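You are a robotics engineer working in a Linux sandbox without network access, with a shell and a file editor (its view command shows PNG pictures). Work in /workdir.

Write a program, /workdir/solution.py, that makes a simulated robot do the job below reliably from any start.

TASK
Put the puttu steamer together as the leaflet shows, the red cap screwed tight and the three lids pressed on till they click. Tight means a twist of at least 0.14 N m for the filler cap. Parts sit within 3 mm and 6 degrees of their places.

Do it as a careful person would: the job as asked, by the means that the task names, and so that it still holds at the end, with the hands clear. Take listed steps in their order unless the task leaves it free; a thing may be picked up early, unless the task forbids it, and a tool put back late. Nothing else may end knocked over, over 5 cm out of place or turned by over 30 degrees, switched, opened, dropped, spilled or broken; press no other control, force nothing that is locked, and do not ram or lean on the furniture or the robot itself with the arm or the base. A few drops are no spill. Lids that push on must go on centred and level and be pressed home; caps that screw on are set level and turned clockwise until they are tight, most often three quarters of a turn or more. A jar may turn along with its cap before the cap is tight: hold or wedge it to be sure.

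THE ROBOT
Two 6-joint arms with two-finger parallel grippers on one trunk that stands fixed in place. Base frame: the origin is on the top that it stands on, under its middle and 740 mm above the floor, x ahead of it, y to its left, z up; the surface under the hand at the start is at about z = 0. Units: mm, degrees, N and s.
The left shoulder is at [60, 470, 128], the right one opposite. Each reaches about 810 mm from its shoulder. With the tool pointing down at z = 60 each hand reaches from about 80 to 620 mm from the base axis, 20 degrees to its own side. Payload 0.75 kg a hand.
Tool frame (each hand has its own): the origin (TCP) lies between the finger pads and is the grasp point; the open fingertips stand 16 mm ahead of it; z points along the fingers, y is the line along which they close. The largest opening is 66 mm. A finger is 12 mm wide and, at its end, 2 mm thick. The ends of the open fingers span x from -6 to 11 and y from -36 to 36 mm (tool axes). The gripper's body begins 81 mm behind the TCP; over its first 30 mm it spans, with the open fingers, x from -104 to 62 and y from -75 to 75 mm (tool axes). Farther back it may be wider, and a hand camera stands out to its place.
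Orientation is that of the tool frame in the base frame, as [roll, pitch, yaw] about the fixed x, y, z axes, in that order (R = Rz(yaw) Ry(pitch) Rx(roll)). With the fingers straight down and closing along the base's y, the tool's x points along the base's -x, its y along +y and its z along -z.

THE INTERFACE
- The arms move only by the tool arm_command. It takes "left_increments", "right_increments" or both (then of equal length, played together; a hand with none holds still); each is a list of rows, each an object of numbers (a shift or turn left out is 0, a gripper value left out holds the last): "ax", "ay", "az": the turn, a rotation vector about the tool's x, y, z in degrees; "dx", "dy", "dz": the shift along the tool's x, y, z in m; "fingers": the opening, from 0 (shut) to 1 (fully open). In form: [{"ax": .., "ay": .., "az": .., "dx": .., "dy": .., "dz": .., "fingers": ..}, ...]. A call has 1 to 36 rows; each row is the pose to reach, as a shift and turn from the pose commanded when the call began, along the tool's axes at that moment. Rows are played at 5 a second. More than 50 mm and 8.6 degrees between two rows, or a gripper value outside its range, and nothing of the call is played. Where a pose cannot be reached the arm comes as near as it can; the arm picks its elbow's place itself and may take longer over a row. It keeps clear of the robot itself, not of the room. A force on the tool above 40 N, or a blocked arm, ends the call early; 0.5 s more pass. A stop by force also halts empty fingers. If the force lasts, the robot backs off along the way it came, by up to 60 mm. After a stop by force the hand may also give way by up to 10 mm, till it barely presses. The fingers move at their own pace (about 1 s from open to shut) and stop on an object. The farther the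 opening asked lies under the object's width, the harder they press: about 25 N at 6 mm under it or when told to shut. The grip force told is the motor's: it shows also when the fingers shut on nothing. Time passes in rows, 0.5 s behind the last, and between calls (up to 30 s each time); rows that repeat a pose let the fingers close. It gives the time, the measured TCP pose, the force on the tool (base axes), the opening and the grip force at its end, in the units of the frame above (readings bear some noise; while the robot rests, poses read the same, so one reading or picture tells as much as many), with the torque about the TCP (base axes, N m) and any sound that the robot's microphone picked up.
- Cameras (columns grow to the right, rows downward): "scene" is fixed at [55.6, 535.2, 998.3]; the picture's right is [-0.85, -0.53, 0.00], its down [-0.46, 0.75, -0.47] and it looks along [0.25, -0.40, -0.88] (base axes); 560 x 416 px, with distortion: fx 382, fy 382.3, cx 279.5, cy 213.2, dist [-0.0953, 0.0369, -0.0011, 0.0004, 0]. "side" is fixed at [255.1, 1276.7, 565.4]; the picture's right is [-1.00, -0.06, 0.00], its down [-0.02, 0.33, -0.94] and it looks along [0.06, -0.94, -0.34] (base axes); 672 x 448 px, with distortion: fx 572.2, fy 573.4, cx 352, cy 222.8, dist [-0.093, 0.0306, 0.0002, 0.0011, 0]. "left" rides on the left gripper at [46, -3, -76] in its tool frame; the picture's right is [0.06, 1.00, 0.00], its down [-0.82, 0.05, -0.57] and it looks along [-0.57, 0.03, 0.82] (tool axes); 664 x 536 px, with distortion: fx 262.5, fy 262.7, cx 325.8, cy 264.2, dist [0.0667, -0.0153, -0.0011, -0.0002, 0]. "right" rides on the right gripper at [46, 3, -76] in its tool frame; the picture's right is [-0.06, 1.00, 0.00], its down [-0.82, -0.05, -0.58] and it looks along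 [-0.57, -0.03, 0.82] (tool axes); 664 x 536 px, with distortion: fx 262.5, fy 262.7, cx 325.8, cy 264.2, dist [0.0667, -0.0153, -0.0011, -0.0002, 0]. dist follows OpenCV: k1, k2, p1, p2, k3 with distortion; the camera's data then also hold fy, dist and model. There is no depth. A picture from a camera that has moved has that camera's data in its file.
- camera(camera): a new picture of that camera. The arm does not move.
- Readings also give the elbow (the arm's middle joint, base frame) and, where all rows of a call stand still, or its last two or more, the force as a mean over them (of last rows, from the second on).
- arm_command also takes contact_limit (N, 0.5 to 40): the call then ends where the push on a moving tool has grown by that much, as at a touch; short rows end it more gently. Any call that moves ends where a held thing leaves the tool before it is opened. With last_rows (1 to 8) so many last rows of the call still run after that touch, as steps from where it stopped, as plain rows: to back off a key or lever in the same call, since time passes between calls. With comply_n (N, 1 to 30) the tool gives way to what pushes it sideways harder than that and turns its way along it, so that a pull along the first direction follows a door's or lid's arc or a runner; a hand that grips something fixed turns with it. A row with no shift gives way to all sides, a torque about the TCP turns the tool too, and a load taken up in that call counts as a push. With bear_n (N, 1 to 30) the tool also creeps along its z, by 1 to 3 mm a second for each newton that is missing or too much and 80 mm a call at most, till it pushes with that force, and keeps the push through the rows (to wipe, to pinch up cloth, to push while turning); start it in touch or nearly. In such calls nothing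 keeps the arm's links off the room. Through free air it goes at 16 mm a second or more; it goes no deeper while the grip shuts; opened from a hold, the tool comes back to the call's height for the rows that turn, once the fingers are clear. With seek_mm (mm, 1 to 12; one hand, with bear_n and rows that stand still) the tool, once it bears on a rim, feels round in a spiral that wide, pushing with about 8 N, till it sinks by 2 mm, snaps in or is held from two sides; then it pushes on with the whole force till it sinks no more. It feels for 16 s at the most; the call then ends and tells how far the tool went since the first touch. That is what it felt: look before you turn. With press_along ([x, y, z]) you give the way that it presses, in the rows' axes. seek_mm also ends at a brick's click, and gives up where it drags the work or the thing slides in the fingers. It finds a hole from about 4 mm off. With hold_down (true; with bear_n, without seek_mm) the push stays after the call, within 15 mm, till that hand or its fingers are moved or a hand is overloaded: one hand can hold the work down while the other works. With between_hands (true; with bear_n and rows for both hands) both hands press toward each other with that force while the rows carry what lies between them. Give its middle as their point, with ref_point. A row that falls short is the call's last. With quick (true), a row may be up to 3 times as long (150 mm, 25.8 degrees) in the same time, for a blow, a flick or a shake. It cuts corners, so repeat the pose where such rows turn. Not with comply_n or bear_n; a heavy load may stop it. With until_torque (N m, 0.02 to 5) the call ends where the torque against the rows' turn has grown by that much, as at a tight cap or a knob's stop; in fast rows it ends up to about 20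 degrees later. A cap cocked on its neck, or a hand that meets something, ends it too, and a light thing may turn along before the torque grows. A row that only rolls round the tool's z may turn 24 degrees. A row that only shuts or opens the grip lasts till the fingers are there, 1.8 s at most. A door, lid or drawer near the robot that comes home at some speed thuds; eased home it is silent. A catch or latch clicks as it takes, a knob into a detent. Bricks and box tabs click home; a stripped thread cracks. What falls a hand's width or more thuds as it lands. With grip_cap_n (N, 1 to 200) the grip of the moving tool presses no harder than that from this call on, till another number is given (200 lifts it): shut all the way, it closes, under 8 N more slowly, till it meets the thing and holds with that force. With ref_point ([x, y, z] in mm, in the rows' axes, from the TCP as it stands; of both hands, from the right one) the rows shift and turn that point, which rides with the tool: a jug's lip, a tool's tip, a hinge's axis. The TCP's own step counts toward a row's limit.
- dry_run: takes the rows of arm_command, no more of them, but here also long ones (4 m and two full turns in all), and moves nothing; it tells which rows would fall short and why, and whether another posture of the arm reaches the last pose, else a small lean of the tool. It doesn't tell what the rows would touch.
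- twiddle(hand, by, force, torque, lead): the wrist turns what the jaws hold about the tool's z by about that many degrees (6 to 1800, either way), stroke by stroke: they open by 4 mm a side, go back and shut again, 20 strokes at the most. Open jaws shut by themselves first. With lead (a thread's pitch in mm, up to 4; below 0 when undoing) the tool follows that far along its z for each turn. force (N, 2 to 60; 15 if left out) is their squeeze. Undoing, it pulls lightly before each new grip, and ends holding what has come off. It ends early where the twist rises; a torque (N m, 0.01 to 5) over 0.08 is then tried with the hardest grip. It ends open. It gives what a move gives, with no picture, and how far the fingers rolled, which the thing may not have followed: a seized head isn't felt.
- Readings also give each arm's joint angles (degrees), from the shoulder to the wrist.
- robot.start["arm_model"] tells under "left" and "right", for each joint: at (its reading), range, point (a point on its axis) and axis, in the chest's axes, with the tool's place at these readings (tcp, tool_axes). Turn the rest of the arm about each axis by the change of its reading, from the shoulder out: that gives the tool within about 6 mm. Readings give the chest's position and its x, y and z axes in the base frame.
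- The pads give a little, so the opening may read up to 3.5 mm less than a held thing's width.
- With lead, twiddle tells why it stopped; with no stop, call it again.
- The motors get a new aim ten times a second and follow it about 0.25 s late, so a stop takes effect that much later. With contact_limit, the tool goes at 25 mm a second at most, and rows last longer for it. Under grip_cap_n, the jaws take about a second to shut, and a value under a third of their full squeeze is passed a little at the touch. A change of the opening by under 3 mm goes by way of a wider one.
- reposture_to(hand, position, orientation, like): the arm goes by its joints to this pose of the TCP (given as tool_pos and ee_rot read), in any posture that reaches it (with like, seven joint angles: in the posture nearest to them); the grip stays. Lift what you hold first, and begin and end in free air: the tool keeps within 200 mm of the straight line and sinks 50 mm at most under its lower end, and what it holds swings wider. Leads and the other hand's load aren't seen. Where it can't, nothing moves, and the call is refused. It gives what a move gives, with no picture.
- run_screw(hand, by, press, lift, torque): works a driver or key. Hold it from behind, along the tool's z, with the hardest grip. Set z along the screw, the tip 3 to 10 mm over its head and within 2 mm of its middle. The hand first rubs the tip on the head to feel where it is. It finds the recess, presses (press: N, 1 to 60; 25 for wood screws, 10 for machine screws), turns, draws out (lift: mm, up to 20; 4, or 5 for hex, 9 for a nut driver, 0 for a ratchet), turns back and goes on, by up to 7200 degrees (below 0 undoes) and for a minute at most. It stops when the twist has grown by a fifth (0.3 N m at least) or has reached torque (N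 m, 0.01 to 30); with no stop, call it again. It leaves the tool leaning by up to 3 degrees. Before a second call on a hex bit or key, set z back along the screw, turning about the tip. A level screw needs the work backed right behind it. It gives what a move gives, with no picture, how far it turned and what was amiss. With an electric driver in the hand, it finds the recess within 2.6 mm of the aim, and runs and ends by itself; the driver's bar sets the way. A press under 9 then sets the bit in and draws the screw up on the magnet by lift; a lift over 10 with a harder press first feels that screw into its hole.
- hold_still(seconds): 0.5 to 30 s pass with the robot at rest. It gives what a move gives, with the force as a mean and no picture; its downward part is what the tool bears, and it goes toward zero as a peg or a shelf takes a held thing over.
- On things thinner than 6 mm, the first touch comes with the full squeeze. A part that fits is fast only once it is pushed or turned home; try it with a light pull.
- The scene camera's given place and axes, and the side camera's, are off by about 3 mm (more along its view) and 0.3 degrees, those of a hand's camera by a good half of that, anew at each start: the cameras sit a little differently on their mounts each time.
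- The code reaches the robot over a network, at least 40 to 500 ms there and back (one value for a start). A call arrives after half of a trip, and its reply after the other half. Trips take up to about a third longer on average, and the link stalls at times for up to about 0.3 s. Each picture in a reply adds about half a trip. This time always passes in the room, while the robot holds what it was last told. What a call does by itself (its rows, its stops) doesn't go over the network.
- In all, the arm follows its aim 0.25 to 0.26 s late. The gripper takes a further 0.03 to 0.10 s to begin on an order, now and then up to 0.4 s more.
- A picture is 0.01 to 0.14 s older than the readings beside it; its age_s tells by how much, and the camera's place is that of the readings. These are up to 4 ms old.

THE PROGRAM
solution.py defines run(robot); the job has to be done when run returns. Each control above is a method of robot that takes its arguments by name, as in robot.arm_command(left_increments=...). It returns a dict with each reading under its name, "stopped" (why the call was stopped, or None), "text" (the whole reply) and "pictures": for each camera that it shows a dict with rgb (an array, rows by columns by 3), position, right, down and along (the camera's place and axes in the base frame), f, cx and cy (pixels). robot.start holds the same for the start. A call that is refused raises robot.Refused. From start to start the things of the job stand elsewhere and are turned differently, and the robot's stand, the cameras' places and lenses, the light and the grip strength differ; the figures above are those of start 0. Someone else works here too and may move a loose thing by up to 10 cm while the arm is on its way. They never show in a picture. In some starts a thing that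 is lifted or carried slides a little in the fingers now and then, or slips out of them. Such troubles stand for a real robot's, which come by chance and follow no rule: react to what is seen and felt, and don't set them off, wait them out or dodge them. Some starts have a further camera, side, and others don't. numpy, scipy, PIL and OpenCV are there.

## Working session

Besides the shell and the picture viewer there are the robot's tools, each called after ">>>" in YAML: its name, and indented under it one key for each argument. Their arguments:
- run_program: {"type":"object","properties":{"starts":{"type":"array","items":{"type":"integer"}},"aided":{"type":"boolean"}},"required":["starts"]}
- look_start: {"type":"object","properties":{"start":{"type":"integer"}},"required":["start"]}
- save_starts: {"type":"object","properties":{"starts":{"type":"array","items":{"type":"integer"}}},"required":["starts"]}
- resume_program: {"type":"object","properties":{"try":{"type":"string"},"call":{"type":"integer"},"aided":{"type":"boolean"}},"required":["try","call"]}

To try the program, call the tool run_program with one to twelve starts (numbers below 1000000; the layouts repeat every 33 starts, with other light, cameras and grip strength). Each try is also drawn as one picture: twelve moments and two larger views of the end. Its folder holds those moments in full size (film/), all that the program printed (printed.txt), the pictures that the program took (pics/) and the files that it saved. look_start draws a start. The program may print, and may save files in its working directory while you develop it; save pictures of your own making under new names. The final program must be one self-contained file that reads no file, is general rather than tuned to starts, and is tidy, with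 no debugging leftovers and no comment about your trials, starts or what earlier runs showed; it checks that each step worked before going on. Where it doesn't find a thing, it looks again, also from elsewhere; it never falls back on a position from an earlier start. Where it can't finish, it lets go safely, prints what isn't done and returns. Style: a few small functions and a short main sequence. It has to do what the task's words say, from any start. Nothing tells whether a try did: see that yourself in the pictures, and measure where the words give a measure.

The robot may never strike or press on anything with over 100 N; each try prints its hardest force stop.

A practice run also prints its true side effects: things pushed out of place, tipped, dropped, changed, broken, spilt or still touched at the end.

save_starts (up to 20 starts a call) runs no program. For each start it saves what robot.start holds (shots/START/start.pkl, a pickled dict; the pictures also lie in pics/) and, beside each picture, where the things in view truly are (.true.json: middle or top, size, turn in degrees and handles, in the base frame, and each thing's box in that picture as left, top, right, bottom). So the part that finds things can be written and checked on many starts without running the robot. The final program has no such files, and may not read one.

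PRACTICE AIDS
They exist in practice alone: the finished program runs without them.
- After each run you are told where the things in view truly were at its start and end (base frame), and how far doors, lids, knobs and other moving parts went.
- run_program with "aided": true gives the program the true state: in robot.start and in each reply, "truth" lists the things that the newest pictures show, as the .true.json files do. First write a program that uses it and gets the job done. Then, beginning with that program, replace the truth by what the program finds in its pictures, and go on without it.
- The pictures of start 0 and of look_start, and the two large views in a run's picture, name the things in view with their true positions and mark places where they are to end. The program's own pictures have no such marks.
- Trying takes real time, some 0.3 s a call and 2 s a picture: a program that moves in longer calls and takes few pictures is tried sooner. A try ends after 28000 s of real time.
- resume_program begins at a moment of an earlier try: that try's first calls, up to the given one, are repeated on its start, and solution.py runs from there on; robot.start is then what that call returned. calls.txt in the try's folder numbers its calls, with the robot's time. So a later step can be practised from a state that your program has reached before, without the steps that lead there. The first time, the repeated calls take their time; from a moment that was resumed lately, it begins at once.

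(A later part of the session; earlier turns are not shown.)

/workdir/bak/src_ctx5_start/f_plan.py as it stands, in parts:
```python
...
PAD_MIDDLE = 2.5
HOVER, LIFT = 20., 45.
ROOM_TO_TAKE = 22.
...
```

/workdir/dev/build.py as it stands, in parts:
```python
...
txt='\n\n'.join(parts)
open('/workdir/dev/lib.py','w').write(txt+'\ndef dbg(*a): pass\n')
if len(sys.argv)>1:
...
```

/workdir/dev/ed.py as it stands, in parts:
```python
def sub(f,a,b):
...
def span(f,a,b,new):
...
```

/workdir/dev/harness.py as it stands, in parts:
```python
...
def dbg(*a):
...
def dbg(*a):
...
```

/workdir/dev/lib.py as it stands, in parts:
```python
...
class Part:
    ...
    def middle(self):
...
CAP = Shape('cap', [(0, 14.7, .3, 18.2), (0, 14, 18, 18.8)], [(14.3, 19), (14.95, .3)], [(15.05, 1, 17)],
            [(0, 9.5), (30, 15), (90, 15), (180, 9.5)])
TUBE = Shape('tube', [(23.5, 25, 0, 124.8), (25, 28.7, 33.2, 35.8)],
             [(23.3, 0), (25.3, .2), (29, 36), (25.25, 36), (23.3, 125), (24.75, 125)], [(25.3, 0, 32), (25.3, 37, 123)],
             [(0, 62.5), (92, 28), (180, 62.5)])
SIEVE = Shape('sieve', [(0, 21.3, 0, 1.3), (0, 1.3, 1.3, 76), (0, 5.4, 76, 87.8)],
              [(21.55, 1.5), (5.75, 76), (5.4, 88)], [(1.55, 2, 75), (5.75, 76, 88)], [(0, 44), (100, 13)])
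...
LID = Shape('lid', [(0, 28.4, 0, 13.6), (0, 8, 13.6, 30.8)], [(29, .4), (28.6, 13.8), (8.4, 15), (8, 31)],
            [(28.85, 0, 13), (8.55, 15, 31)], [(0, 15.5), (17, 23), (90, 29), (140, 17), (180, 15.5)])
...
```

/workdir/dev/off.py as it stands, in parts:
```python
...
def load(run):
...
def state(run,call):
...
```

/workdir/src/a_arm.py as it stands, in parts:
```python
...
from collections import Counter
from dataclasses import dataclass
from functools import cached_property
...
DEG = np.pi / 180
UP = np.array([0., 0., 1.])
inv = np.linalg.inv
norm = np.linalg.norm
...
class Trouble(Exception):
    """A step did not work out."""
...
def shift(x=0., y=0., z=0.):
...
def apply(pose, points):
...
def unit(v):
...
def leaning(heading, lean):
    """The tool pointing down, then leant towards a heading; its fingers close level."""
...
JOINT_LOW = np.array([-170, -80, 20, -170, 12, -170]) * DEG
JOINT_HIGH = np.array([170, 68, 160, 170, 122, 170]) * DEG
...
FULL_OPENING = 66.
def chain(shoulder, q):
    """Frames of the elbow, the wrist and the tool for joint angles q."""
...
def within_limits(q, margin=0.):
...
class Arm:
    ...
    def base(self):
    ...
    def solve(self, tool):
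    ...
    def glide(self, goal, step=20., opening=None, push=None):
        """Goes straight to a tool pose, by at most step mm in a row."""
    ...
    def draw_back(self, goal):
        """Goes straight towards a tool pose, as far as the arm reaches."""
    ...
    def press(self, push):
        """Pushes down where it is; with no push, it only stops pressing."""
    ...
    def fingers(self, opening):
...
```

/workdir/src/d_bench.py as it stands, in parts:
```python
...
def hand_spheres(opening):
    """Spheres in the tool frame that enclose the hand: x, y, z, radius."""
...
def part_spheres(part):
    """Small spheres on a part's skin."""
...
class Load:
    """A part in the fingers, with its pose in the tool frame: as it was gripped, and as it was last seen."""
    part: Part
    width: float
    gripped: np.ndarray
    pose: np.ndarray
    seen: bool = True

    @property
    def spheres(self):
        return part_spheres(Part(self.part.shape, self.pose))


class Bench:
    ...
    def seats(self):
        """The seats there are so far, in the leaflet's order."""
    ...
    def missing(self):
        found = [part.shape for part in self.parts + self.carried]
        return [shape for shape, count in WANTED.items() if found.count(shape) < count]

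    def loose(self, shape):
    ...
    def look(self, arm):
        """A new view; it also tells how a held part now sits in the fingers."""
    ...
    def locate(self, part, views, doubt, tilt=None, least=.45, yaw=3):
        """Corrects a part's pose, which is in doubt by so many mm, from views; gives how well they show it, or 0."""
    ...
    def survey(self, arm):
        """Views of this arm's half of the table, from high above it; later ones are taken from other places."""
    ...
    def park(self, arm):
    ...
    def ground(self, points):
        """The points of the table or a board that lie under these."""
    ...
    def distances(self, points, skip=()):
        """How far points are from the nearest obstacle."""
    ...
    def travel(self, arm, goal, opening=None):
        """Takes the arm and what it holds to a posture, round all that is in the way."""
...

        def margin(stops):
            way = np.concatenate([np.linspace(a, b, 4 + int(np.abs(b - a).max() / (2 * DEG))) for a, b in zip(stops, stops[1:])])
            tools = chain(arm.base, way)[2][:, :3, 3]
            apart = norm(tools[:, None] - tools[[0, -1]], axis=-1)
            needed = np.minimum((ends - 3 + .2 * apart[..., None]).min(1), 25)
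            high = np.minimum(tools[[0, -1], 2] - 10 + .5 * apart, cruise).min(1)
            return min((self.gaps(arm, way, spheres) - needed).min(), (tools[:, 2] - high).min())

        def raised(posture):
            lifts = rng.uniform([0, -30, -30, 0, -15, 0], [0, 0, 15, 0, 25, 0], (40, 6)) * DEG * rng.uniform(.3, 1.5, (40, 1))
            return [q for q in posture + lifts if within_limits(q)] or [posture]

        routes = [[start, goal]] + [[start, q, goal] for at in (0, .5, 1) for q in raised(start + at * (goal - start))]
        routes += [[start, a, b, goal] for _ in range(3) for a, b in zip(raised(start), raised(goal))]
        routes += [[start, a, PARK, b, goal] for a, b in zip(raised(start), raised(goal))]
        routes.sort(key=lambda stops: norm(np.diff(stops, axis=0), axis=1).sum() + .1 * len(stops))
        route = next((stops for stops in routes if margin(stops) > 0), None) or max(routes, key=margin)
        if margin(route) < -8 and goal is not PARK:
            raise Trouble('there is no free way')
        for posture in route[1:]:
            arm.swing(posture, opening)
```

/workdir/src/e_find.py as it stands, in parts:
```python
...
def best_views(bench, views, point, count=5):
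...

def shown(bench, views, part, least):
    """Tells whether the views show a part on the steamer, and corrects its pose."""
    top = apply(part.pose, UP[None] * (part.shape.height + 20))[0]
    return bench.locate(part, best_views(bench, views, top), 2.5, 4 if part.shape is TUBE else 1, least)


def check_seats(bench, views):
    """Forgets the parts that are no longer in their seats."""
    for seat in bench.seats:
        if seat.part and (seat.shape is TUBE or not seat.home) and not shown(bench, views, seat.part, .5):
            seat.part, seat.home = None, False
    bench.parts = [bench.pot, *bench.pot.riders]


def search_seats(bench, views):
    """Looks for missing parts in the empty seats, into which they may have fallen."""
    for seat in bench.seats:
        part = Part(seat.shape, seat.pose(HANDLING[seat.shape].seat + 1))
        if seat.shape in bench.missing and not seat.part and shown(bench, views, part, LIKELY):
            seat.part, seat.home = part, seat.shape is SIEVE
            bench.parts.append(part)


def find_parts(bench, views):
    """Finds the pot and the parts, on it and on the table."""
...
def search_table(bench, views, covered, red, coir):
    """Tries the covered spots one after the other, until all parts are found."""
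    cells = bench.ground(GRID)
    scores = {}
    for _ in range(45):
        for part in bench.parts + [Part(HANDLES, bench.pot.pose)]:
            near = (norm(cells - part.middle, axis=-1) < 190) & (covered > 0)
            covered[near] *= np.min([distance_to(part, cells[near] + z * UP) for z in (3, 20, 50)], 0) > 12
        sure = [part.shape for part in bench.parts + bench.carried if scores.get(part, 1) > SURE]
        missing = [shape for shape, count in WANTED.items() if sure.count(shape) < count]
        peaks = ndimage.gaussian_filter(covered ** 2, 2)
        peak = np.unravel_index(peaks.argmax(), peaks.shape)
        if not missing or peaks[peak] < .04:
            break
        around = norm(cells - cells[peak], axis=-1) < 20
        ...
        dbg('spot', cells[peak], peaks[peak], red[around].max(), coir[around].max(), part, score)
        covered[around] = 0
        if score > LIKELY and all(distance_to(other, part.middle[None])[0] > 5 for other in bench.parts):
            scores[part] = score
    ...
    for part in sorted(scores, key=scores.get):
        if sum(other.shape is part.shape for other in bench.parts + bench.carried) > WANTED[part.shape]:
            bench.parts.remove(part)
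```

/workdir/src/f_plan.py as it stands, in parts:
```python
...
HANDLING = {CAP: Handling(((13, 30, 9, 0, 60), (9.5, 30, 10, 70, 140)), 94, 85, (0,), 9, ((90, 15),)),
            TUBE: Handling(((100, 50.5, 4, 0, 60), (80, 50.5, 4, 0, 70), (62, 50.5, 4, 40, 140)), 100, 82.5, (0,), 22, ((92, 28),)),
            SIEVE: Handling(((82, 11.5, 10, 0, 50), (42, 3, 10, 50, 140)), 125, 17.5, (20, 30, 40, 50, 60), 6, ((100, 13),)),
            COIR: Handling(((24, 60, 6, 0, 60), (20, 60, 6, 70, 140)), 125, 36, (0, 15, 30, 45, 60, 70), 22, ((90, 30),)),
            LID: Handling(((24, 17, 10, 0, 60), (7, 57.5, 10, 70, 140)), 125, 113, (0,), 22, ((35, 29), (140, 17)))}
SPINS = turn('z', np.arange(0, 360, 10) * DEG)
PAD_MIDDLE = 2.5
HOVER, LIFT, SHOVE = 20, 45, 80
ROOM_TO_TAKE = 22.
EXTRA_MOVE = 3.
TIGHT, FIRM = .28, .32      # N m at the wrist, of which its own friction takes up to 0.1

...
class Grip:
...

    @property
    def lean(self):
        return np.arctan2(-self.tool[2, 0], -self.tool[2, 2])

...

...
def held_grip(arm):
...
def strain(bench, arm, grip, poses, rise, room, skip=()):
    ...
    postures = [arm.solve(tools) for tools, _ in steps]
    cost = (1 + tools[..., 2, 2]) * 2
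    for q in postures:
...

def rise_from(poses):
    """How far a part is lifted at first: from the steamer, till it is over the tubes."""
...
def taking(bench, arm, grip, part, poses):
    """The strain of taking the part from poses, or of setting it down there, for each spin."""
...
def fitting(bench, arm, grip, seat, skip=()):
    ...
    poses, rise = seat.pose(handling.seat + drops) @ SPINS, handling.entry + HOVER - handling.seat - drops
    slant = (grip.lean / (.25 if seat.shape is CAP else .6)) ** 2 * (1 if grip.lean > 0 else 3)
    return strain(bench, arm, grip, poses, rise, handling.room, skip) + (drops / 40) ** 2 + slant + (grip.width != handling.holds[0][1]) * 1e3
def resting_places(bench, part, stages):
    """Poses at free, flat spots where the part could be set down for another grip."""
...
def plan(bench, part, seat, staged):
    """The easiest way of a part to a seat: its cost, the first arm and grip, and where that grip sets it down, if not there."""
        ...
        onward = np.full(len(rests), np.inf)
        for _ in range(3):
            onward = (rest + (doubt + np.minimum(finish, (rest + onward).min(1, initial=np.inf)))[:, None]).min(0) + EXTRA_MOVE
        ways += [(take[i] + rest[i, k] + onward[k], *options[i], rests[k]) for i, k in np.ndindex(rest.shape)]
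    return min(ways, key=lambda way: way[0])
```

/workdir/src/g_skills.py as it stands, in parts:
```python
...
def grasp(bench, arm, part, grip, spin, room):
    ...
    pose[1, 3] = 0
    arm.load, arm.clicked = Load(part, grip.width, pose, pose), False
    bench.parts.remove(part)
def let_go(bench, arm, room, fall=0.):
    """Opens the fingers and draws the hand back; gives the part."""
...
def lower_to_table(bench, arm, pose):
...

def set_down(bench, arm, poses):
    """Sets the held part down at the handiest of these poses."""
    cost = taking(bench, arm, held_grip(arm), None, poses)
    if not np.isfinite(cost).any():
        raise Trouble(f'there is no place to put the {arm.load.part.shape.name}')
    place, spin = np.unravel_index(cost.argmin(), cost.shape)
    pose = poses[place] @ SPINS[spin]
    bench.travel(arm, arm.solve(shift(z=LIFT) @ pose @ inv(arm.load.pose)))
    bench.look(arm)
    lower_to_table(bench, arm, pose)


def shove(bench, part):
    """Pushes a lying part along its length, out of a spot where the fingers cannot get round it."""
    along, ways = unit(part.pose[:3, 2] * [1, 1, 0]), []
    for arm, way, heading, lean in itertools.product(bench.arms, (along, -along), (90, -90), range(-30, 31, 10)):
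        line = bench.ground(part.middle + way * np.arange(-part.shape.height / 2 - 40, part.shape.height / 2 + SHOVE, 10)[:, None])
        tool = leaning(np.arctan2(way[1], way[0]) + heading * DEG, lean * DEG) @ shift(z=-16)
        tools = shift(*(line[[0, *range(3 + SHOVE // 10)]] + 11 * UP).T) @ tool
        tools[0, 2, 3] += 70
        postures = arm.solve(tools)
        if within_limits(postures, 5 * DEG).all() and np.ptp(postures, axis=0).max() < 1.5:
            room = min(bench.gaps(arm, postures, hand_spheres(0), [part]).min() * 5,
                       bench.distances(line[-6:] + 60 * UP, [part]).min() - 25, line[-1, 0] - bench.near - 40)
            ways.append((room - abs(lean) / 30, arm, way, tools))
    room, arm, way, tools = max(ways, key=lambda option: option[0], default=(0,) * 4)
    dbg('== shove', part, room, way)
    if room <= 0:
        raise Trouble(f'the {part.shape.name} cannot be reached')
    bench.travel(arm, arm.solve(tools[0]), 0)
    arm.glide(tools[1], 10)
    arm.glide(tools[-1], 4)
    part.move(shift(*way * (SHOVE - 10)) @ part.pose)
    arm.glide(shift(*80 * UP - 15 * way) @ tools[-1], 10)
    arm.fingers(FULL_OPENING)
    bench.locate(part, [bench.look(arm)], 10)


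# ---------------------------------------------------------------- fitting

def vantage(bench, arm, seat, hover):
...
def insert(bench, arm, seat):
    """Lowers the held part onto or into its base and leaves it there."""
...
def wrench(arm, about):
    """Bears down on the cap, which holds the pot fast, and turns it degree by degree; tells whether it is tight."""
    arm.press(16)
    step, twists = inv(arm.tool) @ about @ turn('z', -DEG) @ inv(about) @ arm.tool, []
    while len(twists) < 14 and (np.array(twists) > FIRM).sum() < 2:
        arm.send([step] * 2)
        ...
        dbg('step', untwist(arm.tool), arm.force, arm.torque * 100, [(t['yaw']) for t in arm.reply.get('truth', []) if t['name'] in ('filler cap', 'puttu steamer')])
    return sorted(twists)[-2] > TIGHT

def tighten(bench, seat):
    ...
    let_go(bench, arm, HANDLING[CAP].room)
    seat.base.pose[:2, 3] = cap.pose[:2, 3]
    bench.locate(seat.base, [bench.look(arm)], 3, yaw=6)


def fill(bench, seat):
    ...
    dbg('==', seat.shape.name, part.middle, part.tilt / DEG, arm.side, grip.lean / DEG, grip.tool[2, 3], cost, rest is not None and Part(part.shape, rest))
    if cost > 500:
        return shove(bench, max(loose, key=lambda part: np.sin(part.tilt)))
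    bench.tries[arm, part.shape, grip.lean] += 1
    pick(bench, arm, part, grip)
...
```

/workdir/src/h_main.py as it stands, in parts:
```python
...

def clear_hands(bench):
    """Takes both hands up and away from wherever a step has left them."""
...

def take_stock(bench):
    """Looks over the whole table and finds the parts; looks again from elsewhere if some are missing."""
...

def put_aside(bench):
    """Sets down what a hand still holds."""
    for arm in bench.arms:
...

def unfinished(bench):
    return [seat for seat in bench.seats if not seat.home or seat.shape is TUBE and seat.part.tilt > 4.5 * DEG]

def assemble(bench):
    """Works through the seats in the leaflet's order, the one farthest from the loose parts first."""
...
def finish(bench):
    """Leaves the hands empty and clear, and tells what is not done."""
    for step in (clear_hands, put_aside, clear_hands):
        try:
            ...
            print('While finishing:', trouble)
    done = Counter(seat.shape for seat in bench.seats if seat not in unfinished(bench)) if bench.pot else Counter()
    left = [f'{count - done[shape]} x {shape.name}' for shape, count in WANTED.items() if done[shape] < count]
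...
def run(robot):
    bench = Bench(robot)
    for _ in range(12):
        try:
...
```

```bash
cd /workdir; python3 - <<'E'
import sys; sys.path.insert(0,'/workdir/dev')
from ed import *
span('src/f_plan.py',"    cost = (1 + tools[..., 2, 2]) * 2","def rise_from",'''    q = np.array(postures)
    slack = np.minimum(q - JOINT_LOW, JOINT_HIGH - q) / (np.array([20, 12, 30, 40, 25, 25]) * DEG)
    awkward = (np.maximum(1 - slack, 0) ** 2).sum(-1) * 2 + (q[..., 3] / 1.5) ** 2 + (q[..., 5] / 4) ** 2
    brink = np.maximum(1 - 3 * slack.min((0, -1)), (STRETCHED - q[..., 2].min(0)) / (STRETCHED - JOINT_LOW[2]))
    cost = (1 + tools[..., 2, 2]) * 2 + awkward.mean(0) + 20 * np.maximum(brink, 0) ** 2
    cost = np.where((brink < 1) & (np.abs(q - q[0]) < 1).all((0, -1)), cost, np.inf)
    for q, (_, opening) in zip(postures, steps):
        possible = np.isfinite(cost)
        if possible.any():
            gaps = bench.gaps(arm, q[possible], hand_spheres(opening), skip)
            tight, least = np.maximum(1 - gaps / 14, 0) ** 2, gaps.min(-1)
            crowded = tight[:, :56].mean(-1) * 3 + tight[:, 56:].max(-1) * 2 + np.maximum(1.5 - least, 0) ** 2
            cost[possible] += np.where(least > -3, crowded, np.inf)
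    return cost


''')
sub('src/f_plan.py',"EXTRA_MOVE = 3.","EXTRA_MOVE = 3.\nSTRETCHED = 38 * DEG     # an elbow straighter than this leaves little reach in hand")
sub('src/f_plan.py',"HOVER, LIFT, SHOVE = 20, 45, 80","HOVER, LIFT = 20., 45.")
sub('src/f_plan.py',"(grip.lean / (.25 if seat.shape is CAP else .6)) ** 2","(grip.lean / {CAP: .25, SIEVE: .5}.get(seat.shape, .6)) ** 2")
sub('src/f_plan.py',"TIGHT, FIRM = .28, .32 ","TIGHT, FIRM = .28, .34 ")
# travel
span('src/d_bench.py',"            needed = np.minimum((ends","        def raised",'''            wanted, least = np.minimum((ends - 3 + .2 * apart[..., None]).min(1), 25), np.minimum(ends.min(0) - 8, 2)
            high = np.minimum(tools[[0, -1], 2] - 10 + .5 * apart, cruise).min(1)
            return min(((self.gaps(arm, way, spheres) - least) / (wanted - least)).min(), 1 + (tools[:, 2] - high).min() / 100)

''')
sub('src/d_bench.py',"        def margin(stops):\n",'        def margin(stops):\n            """1 if a route has all the room that is wanted, 0 if it has just the least that will do."""\n')
sub('src/d_bench.py',"if margin(stops) > 0), None)","if margin(stops) > 1), None)")
sub('src/d_bench.py',"if margin(route) < -8 and goal","if margin(route) < 0 and goal")
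# load origin
sub('src/d_bench.py','''    gripped: np.ndarray
    pose: np.ndarray
''','''    gripped: np.ndarray
    pose: np.ndarray
    origin: np.ndarray      # where the tool was when it gripped
''')
sub('src/g_skills.py',"Load(part, grip.width, pose, pose), False","Load(part, grip.width, pose, pose, arm.tool), False")
span('src/g_skills.py',"def set_down","# ---------------------------------------------------------------- fitting",'''def set_down(bench, arm, poses):
    """Sets the held part down at the handiest of these poses; upright and away from the pot, if it can."""
    near_pot = norm(poses[:, :2, 3] - bench.pot.pose[:2, 3], axis=1) < 240
    cost = taking(bench, arm, held_grip(arm), None, poses) + (2 * (poses[:, 2, 2] < .9) + 4 * near_pot)[:, None]
    if not np.isfinite(cost).any():
        raise Trouble(f'there is no place to put the {arm.load.part.shape.name}')
    place, spin = np.unravel_index(cost.argmin(), cost.shape)
    pose = poses[place] @ SPINS[spin]
    bench.travel(arm, arm.solve(shift(z=LIFT) @ pose @ inv(arm.load.pose)))
    bench.look(arm)
    lower_to_table(bench, arm, pose)


def put_back(bench, arm):
    """Leaves the held part where it was taken, however it now sits in the fingers."""
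    bench.travel(arm, arm.solve(shift(z=LIFT) @ arm.load.origin))
    with suppress(Trouble):
        arm.glide(shift(z=2) @ arm.load.origin, 5)
    if arm.load:
        let_go(bench, arm, ROOM_TO_TAKE)


def pushes(bench, part, way, length):
    """The arms and tool paths by which shut fingers can push a lying part so far."""
    line = bench.ground(part.middle + way * (np.array([-40, -40, 0, length - 10]) - part.shape.height / 2)[:, None])
    for lean, heading, arm in itertools.product((0, 10, -10, 20, -20, 30, -30), (90, -90), bench.arms):
        tool = leaning(np.arctan2(way[1], way[0]) + heading * DEG, lean * DEG) @ shift(z=-16)
        tools = shift(*(line + np.outer([80, 11, 11, 11], UP)).T) @ tool
        postures = arm.solve(tools)
        if within_limits(postures, 5 * DEG).all() and np.ptp(postures, axis=0).max() < 1.5:
            if bench.gaps(arm, postures, hand_spheres(0), [part]).min() > 3:
                yield arm, tools


def shove(bench, part, seat, cost):
    """Pushes a lying part along its length to where it is easier to take, if there is such a place; tells whether it did."""
    pose, along, best = part.pose, unit(part.pose[:3, 2] * [1, 1, 0]), None
    for length, way in itertools.product((35, 55, 80), (along, -along)):
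        push = next(pushes(bench, part, way, length), None)
        part.pose = shift(*way * length) @ pose
        free = bench.distances(part_spheres(part)[:, :3] + 5 * UP, [part]).min() > 0 and part.middle[0] > bench.near + 60
        if push and free and (then := plan(bench, part, seat, True)[0] + EXTRA_MOVE) < cost:
            cost, best = then, (*push, way, part.pose)
        part.pose = pose
    dbg('== shove', part, cost, best and best[3][:3, 3] - pose[:3, 3])
    if best:
        arm, tools, way, part.pose = best
        bench.travel(arm, arm.solve(tools[0]), 0)
        arm.glide(tools[1], 10)
        arm.glide(tools[-1], 4)
        arm.glide(shift(*80 * UP - 15 * way) @ tools[-1], 10)
        arm.fingers(FULL_OPENING)
        bench.locate(part, [bench.look(arm)], 10)
    return bool(best)


''')
sub('src/g_skills.py',"""    if cost > 500:
        return shove(bench, max(loose, key=lambda part: np.sin(part.tilt)))
""","""    if cost > 20 and np.sin(part.tilt) > .9 and shove(bench, part, seat, cost):
        return
    if cost > 500:
        raise Trouble(f'no {seat.shape.name} can be brought to its place')
""")
sub('src/a_arm.py',"from dataclasses","from contextlib import suppress\nfrom dataclasses")
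sub('src/g_skills.py',"    arm.press(16)\n","    arm.press(10)\n")
sub('src/g_skills.py',"while len(twists) < 14 and (np.array(twists) > FIRM).sum() < 2:","while len(twists) < 16 and max(twists) < FIRM:")
sub('src/g_skills.py',"@ arm.tool, []","@ arm.tool, [0]")
sub('src/g_skills.py',"    return sorted(twists)[-2] > TIGHT","    return max(twists) > FIRM or sorted(twists)[-3] > TIGHT")
sub('src/g_skills.py',"""    seat.base.pose[:2, 3] = cap.pose[:2, 3]
""","""    seat.base.pose[:2, 3] = cap.pose[:2, 3]
    cap.pose = seat.pose(HANDLING[CAP].seat)
""")
# finding
span('src/e_find.py',"def shown","def search_seats",'''def shown(bench, views, part, least):
    """Tells whether the views show a part on the steamer, and corrects its pose; None if they do not show its place."""
    views = best_views(bench, views, apply(part.pose, UP[None] * (part.shape.height + 20))[0])
    return bench.locate(part, views, 2.5, 4 if part.shape is TUBE else 1, least) if views else None


def check_seats(bench, views):
    """Forgets the parts that are no longer in their seats."""
    for seat in bench.seats:
        if seat.part and (seat.shape is TUBE or not seat.home):
            if all(shown(bench, views, part, .5) == 0 for part in (seat.part, *seat.part.riders) if part is seat.part or part.shape is LID):
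                seat.part, seat.home = None, False
    bench.parts = [bench.pot, *bench.pot.riders]


''')
span('src/h_main.py',"def clear_hands","def take_stock",'''def put_aside(bench, arm):
    """Sets down what a hand holds: at a free place, or else where it was taken."""
    with suppress(Trouble):
        arm.draw_back(shift(z=np.clip(260 - (arm.tool @ arm.load.pose)[2, 3], 1, 60)) @ arm.tool)
        if arm.load.seen:
            set_down(bench, arm, resting_places(bench, arm.load.part, HANDLING[arm.load.part.shape].stages))
    if arm.load:
        put_back(bench, arm)


def clear_hands(bench):
    """Empties both hands and takes them up and away from wherever a step has left them."""
    for arm in sorted(bench.arms, key=lambda arm: arm.tool[2, 3]):
        if arm.load and arm.load.part in bench.pot.riders:
            let_go(bench, arm, HANDLING[arm.load.part.shape].room)
        elif arm.load:
            put_aside(bench, arm)
        elif bench.pot and arm.opening < FULL_OPENING - 4:
            arm.fingers(arm.opening + 8)
            arm.draw_back(arm.tool @ shift(z=-50))
        arm.fingers(FULL_OPENING)
        bench.park(arm)


''')
span('src/h_main.py',"def put_aside(bench):","def unfinished","")
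span('src/h_main.py',"    for step in (clear_hands, put_aside","    done = Counter",'''    for _ in range(3):
        try:
            clear_hands(bench)
            break
        except Exception as trouble:
            print('While finishing:', trouble)
''')
sub('src/h_main.py',"            put_aside(bench)\n            assemble","            assemble")
sub('src/h_main.py',"range(12)","range(20)")
span('src/d_bench.py',"    @property\n    def carried","    @property\n    def missing","")
sub('src/d_bench.py',"for part in self.parts + self.carried]","for part in self.parts]")
sub('src/e_find.py',"for part in bench.parts + bench.carried if","for part in bench.parts if")
sub('src/e_find.py',"for other in bench.parts + bench.carried)","for other in bench.parts)")
E
python3 dev/build.py lib; cd dev; cat > t1.py <<'E'
from sv import *
b,V,P=survey('012_start14');find_parts(b,V)
part=[p for p in b.parts if p.shape is TUBE and p.middle[0]<150][0]
def tr(arm,q,o=None): print('travel',arm.side,q/DEG,chain(arm.base,q)[2][:3,3]);raise StopIteration
b.travel=tr;t=time.time()
print(plan(b,part,b.seats[1],True)[0],time.time()-t)
try: shove(b,part,b.seats[1],np.inf)
except StopIteration: print(time.time()-t)
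b=state('015_start24',46);arm=b.arms[1];cap=b.loose(CAP)[0]
c,arm,g,rest=plan(b,cap,b.seats[0],True);print(c,arm.side,g.lean/DEG)
k=taking(b,arm,g,cap,cap.pose).argmin();arm.swing=lambda q,o:print('swing',q/DEG)
b.travel(arm,arm.solve(cap.pose@SPINS[k]@g.tool@shift(z=-g.standoff)),66)
E
python3 t1.py 2>&1 | grep -v -E "^(locate|guess|spot|pots)"
```

```text
inf 19.042524814605713
== shove tube@[ 95. 335.  28.] t90 6.62 [-80.  -0.   0.]
travel left [-56.79 -12.47 133.11  11.1   76.54  28.98] [197.89 330.    95.04]
113.52427864074707
2.6136936302907876 right -9.99999999999998
swing [ 79.21   5.6  116.25  -0.15  68.19  -0.72]
```

```bash
cd /workdir && ls && wc -l src/*.py
```

```text
bak
dev
pics
runs
shots
solution.py
src
start0
view
  251 src/a_arm.py
  179 src/b_sight.py
  185 src/c_parts.py
  226 src/d_bench.py
  125 src/e_find.py
  139 src/f_plan.py
  298 src/g_skills.py
   82 src/h_main.py
 1485 total
```

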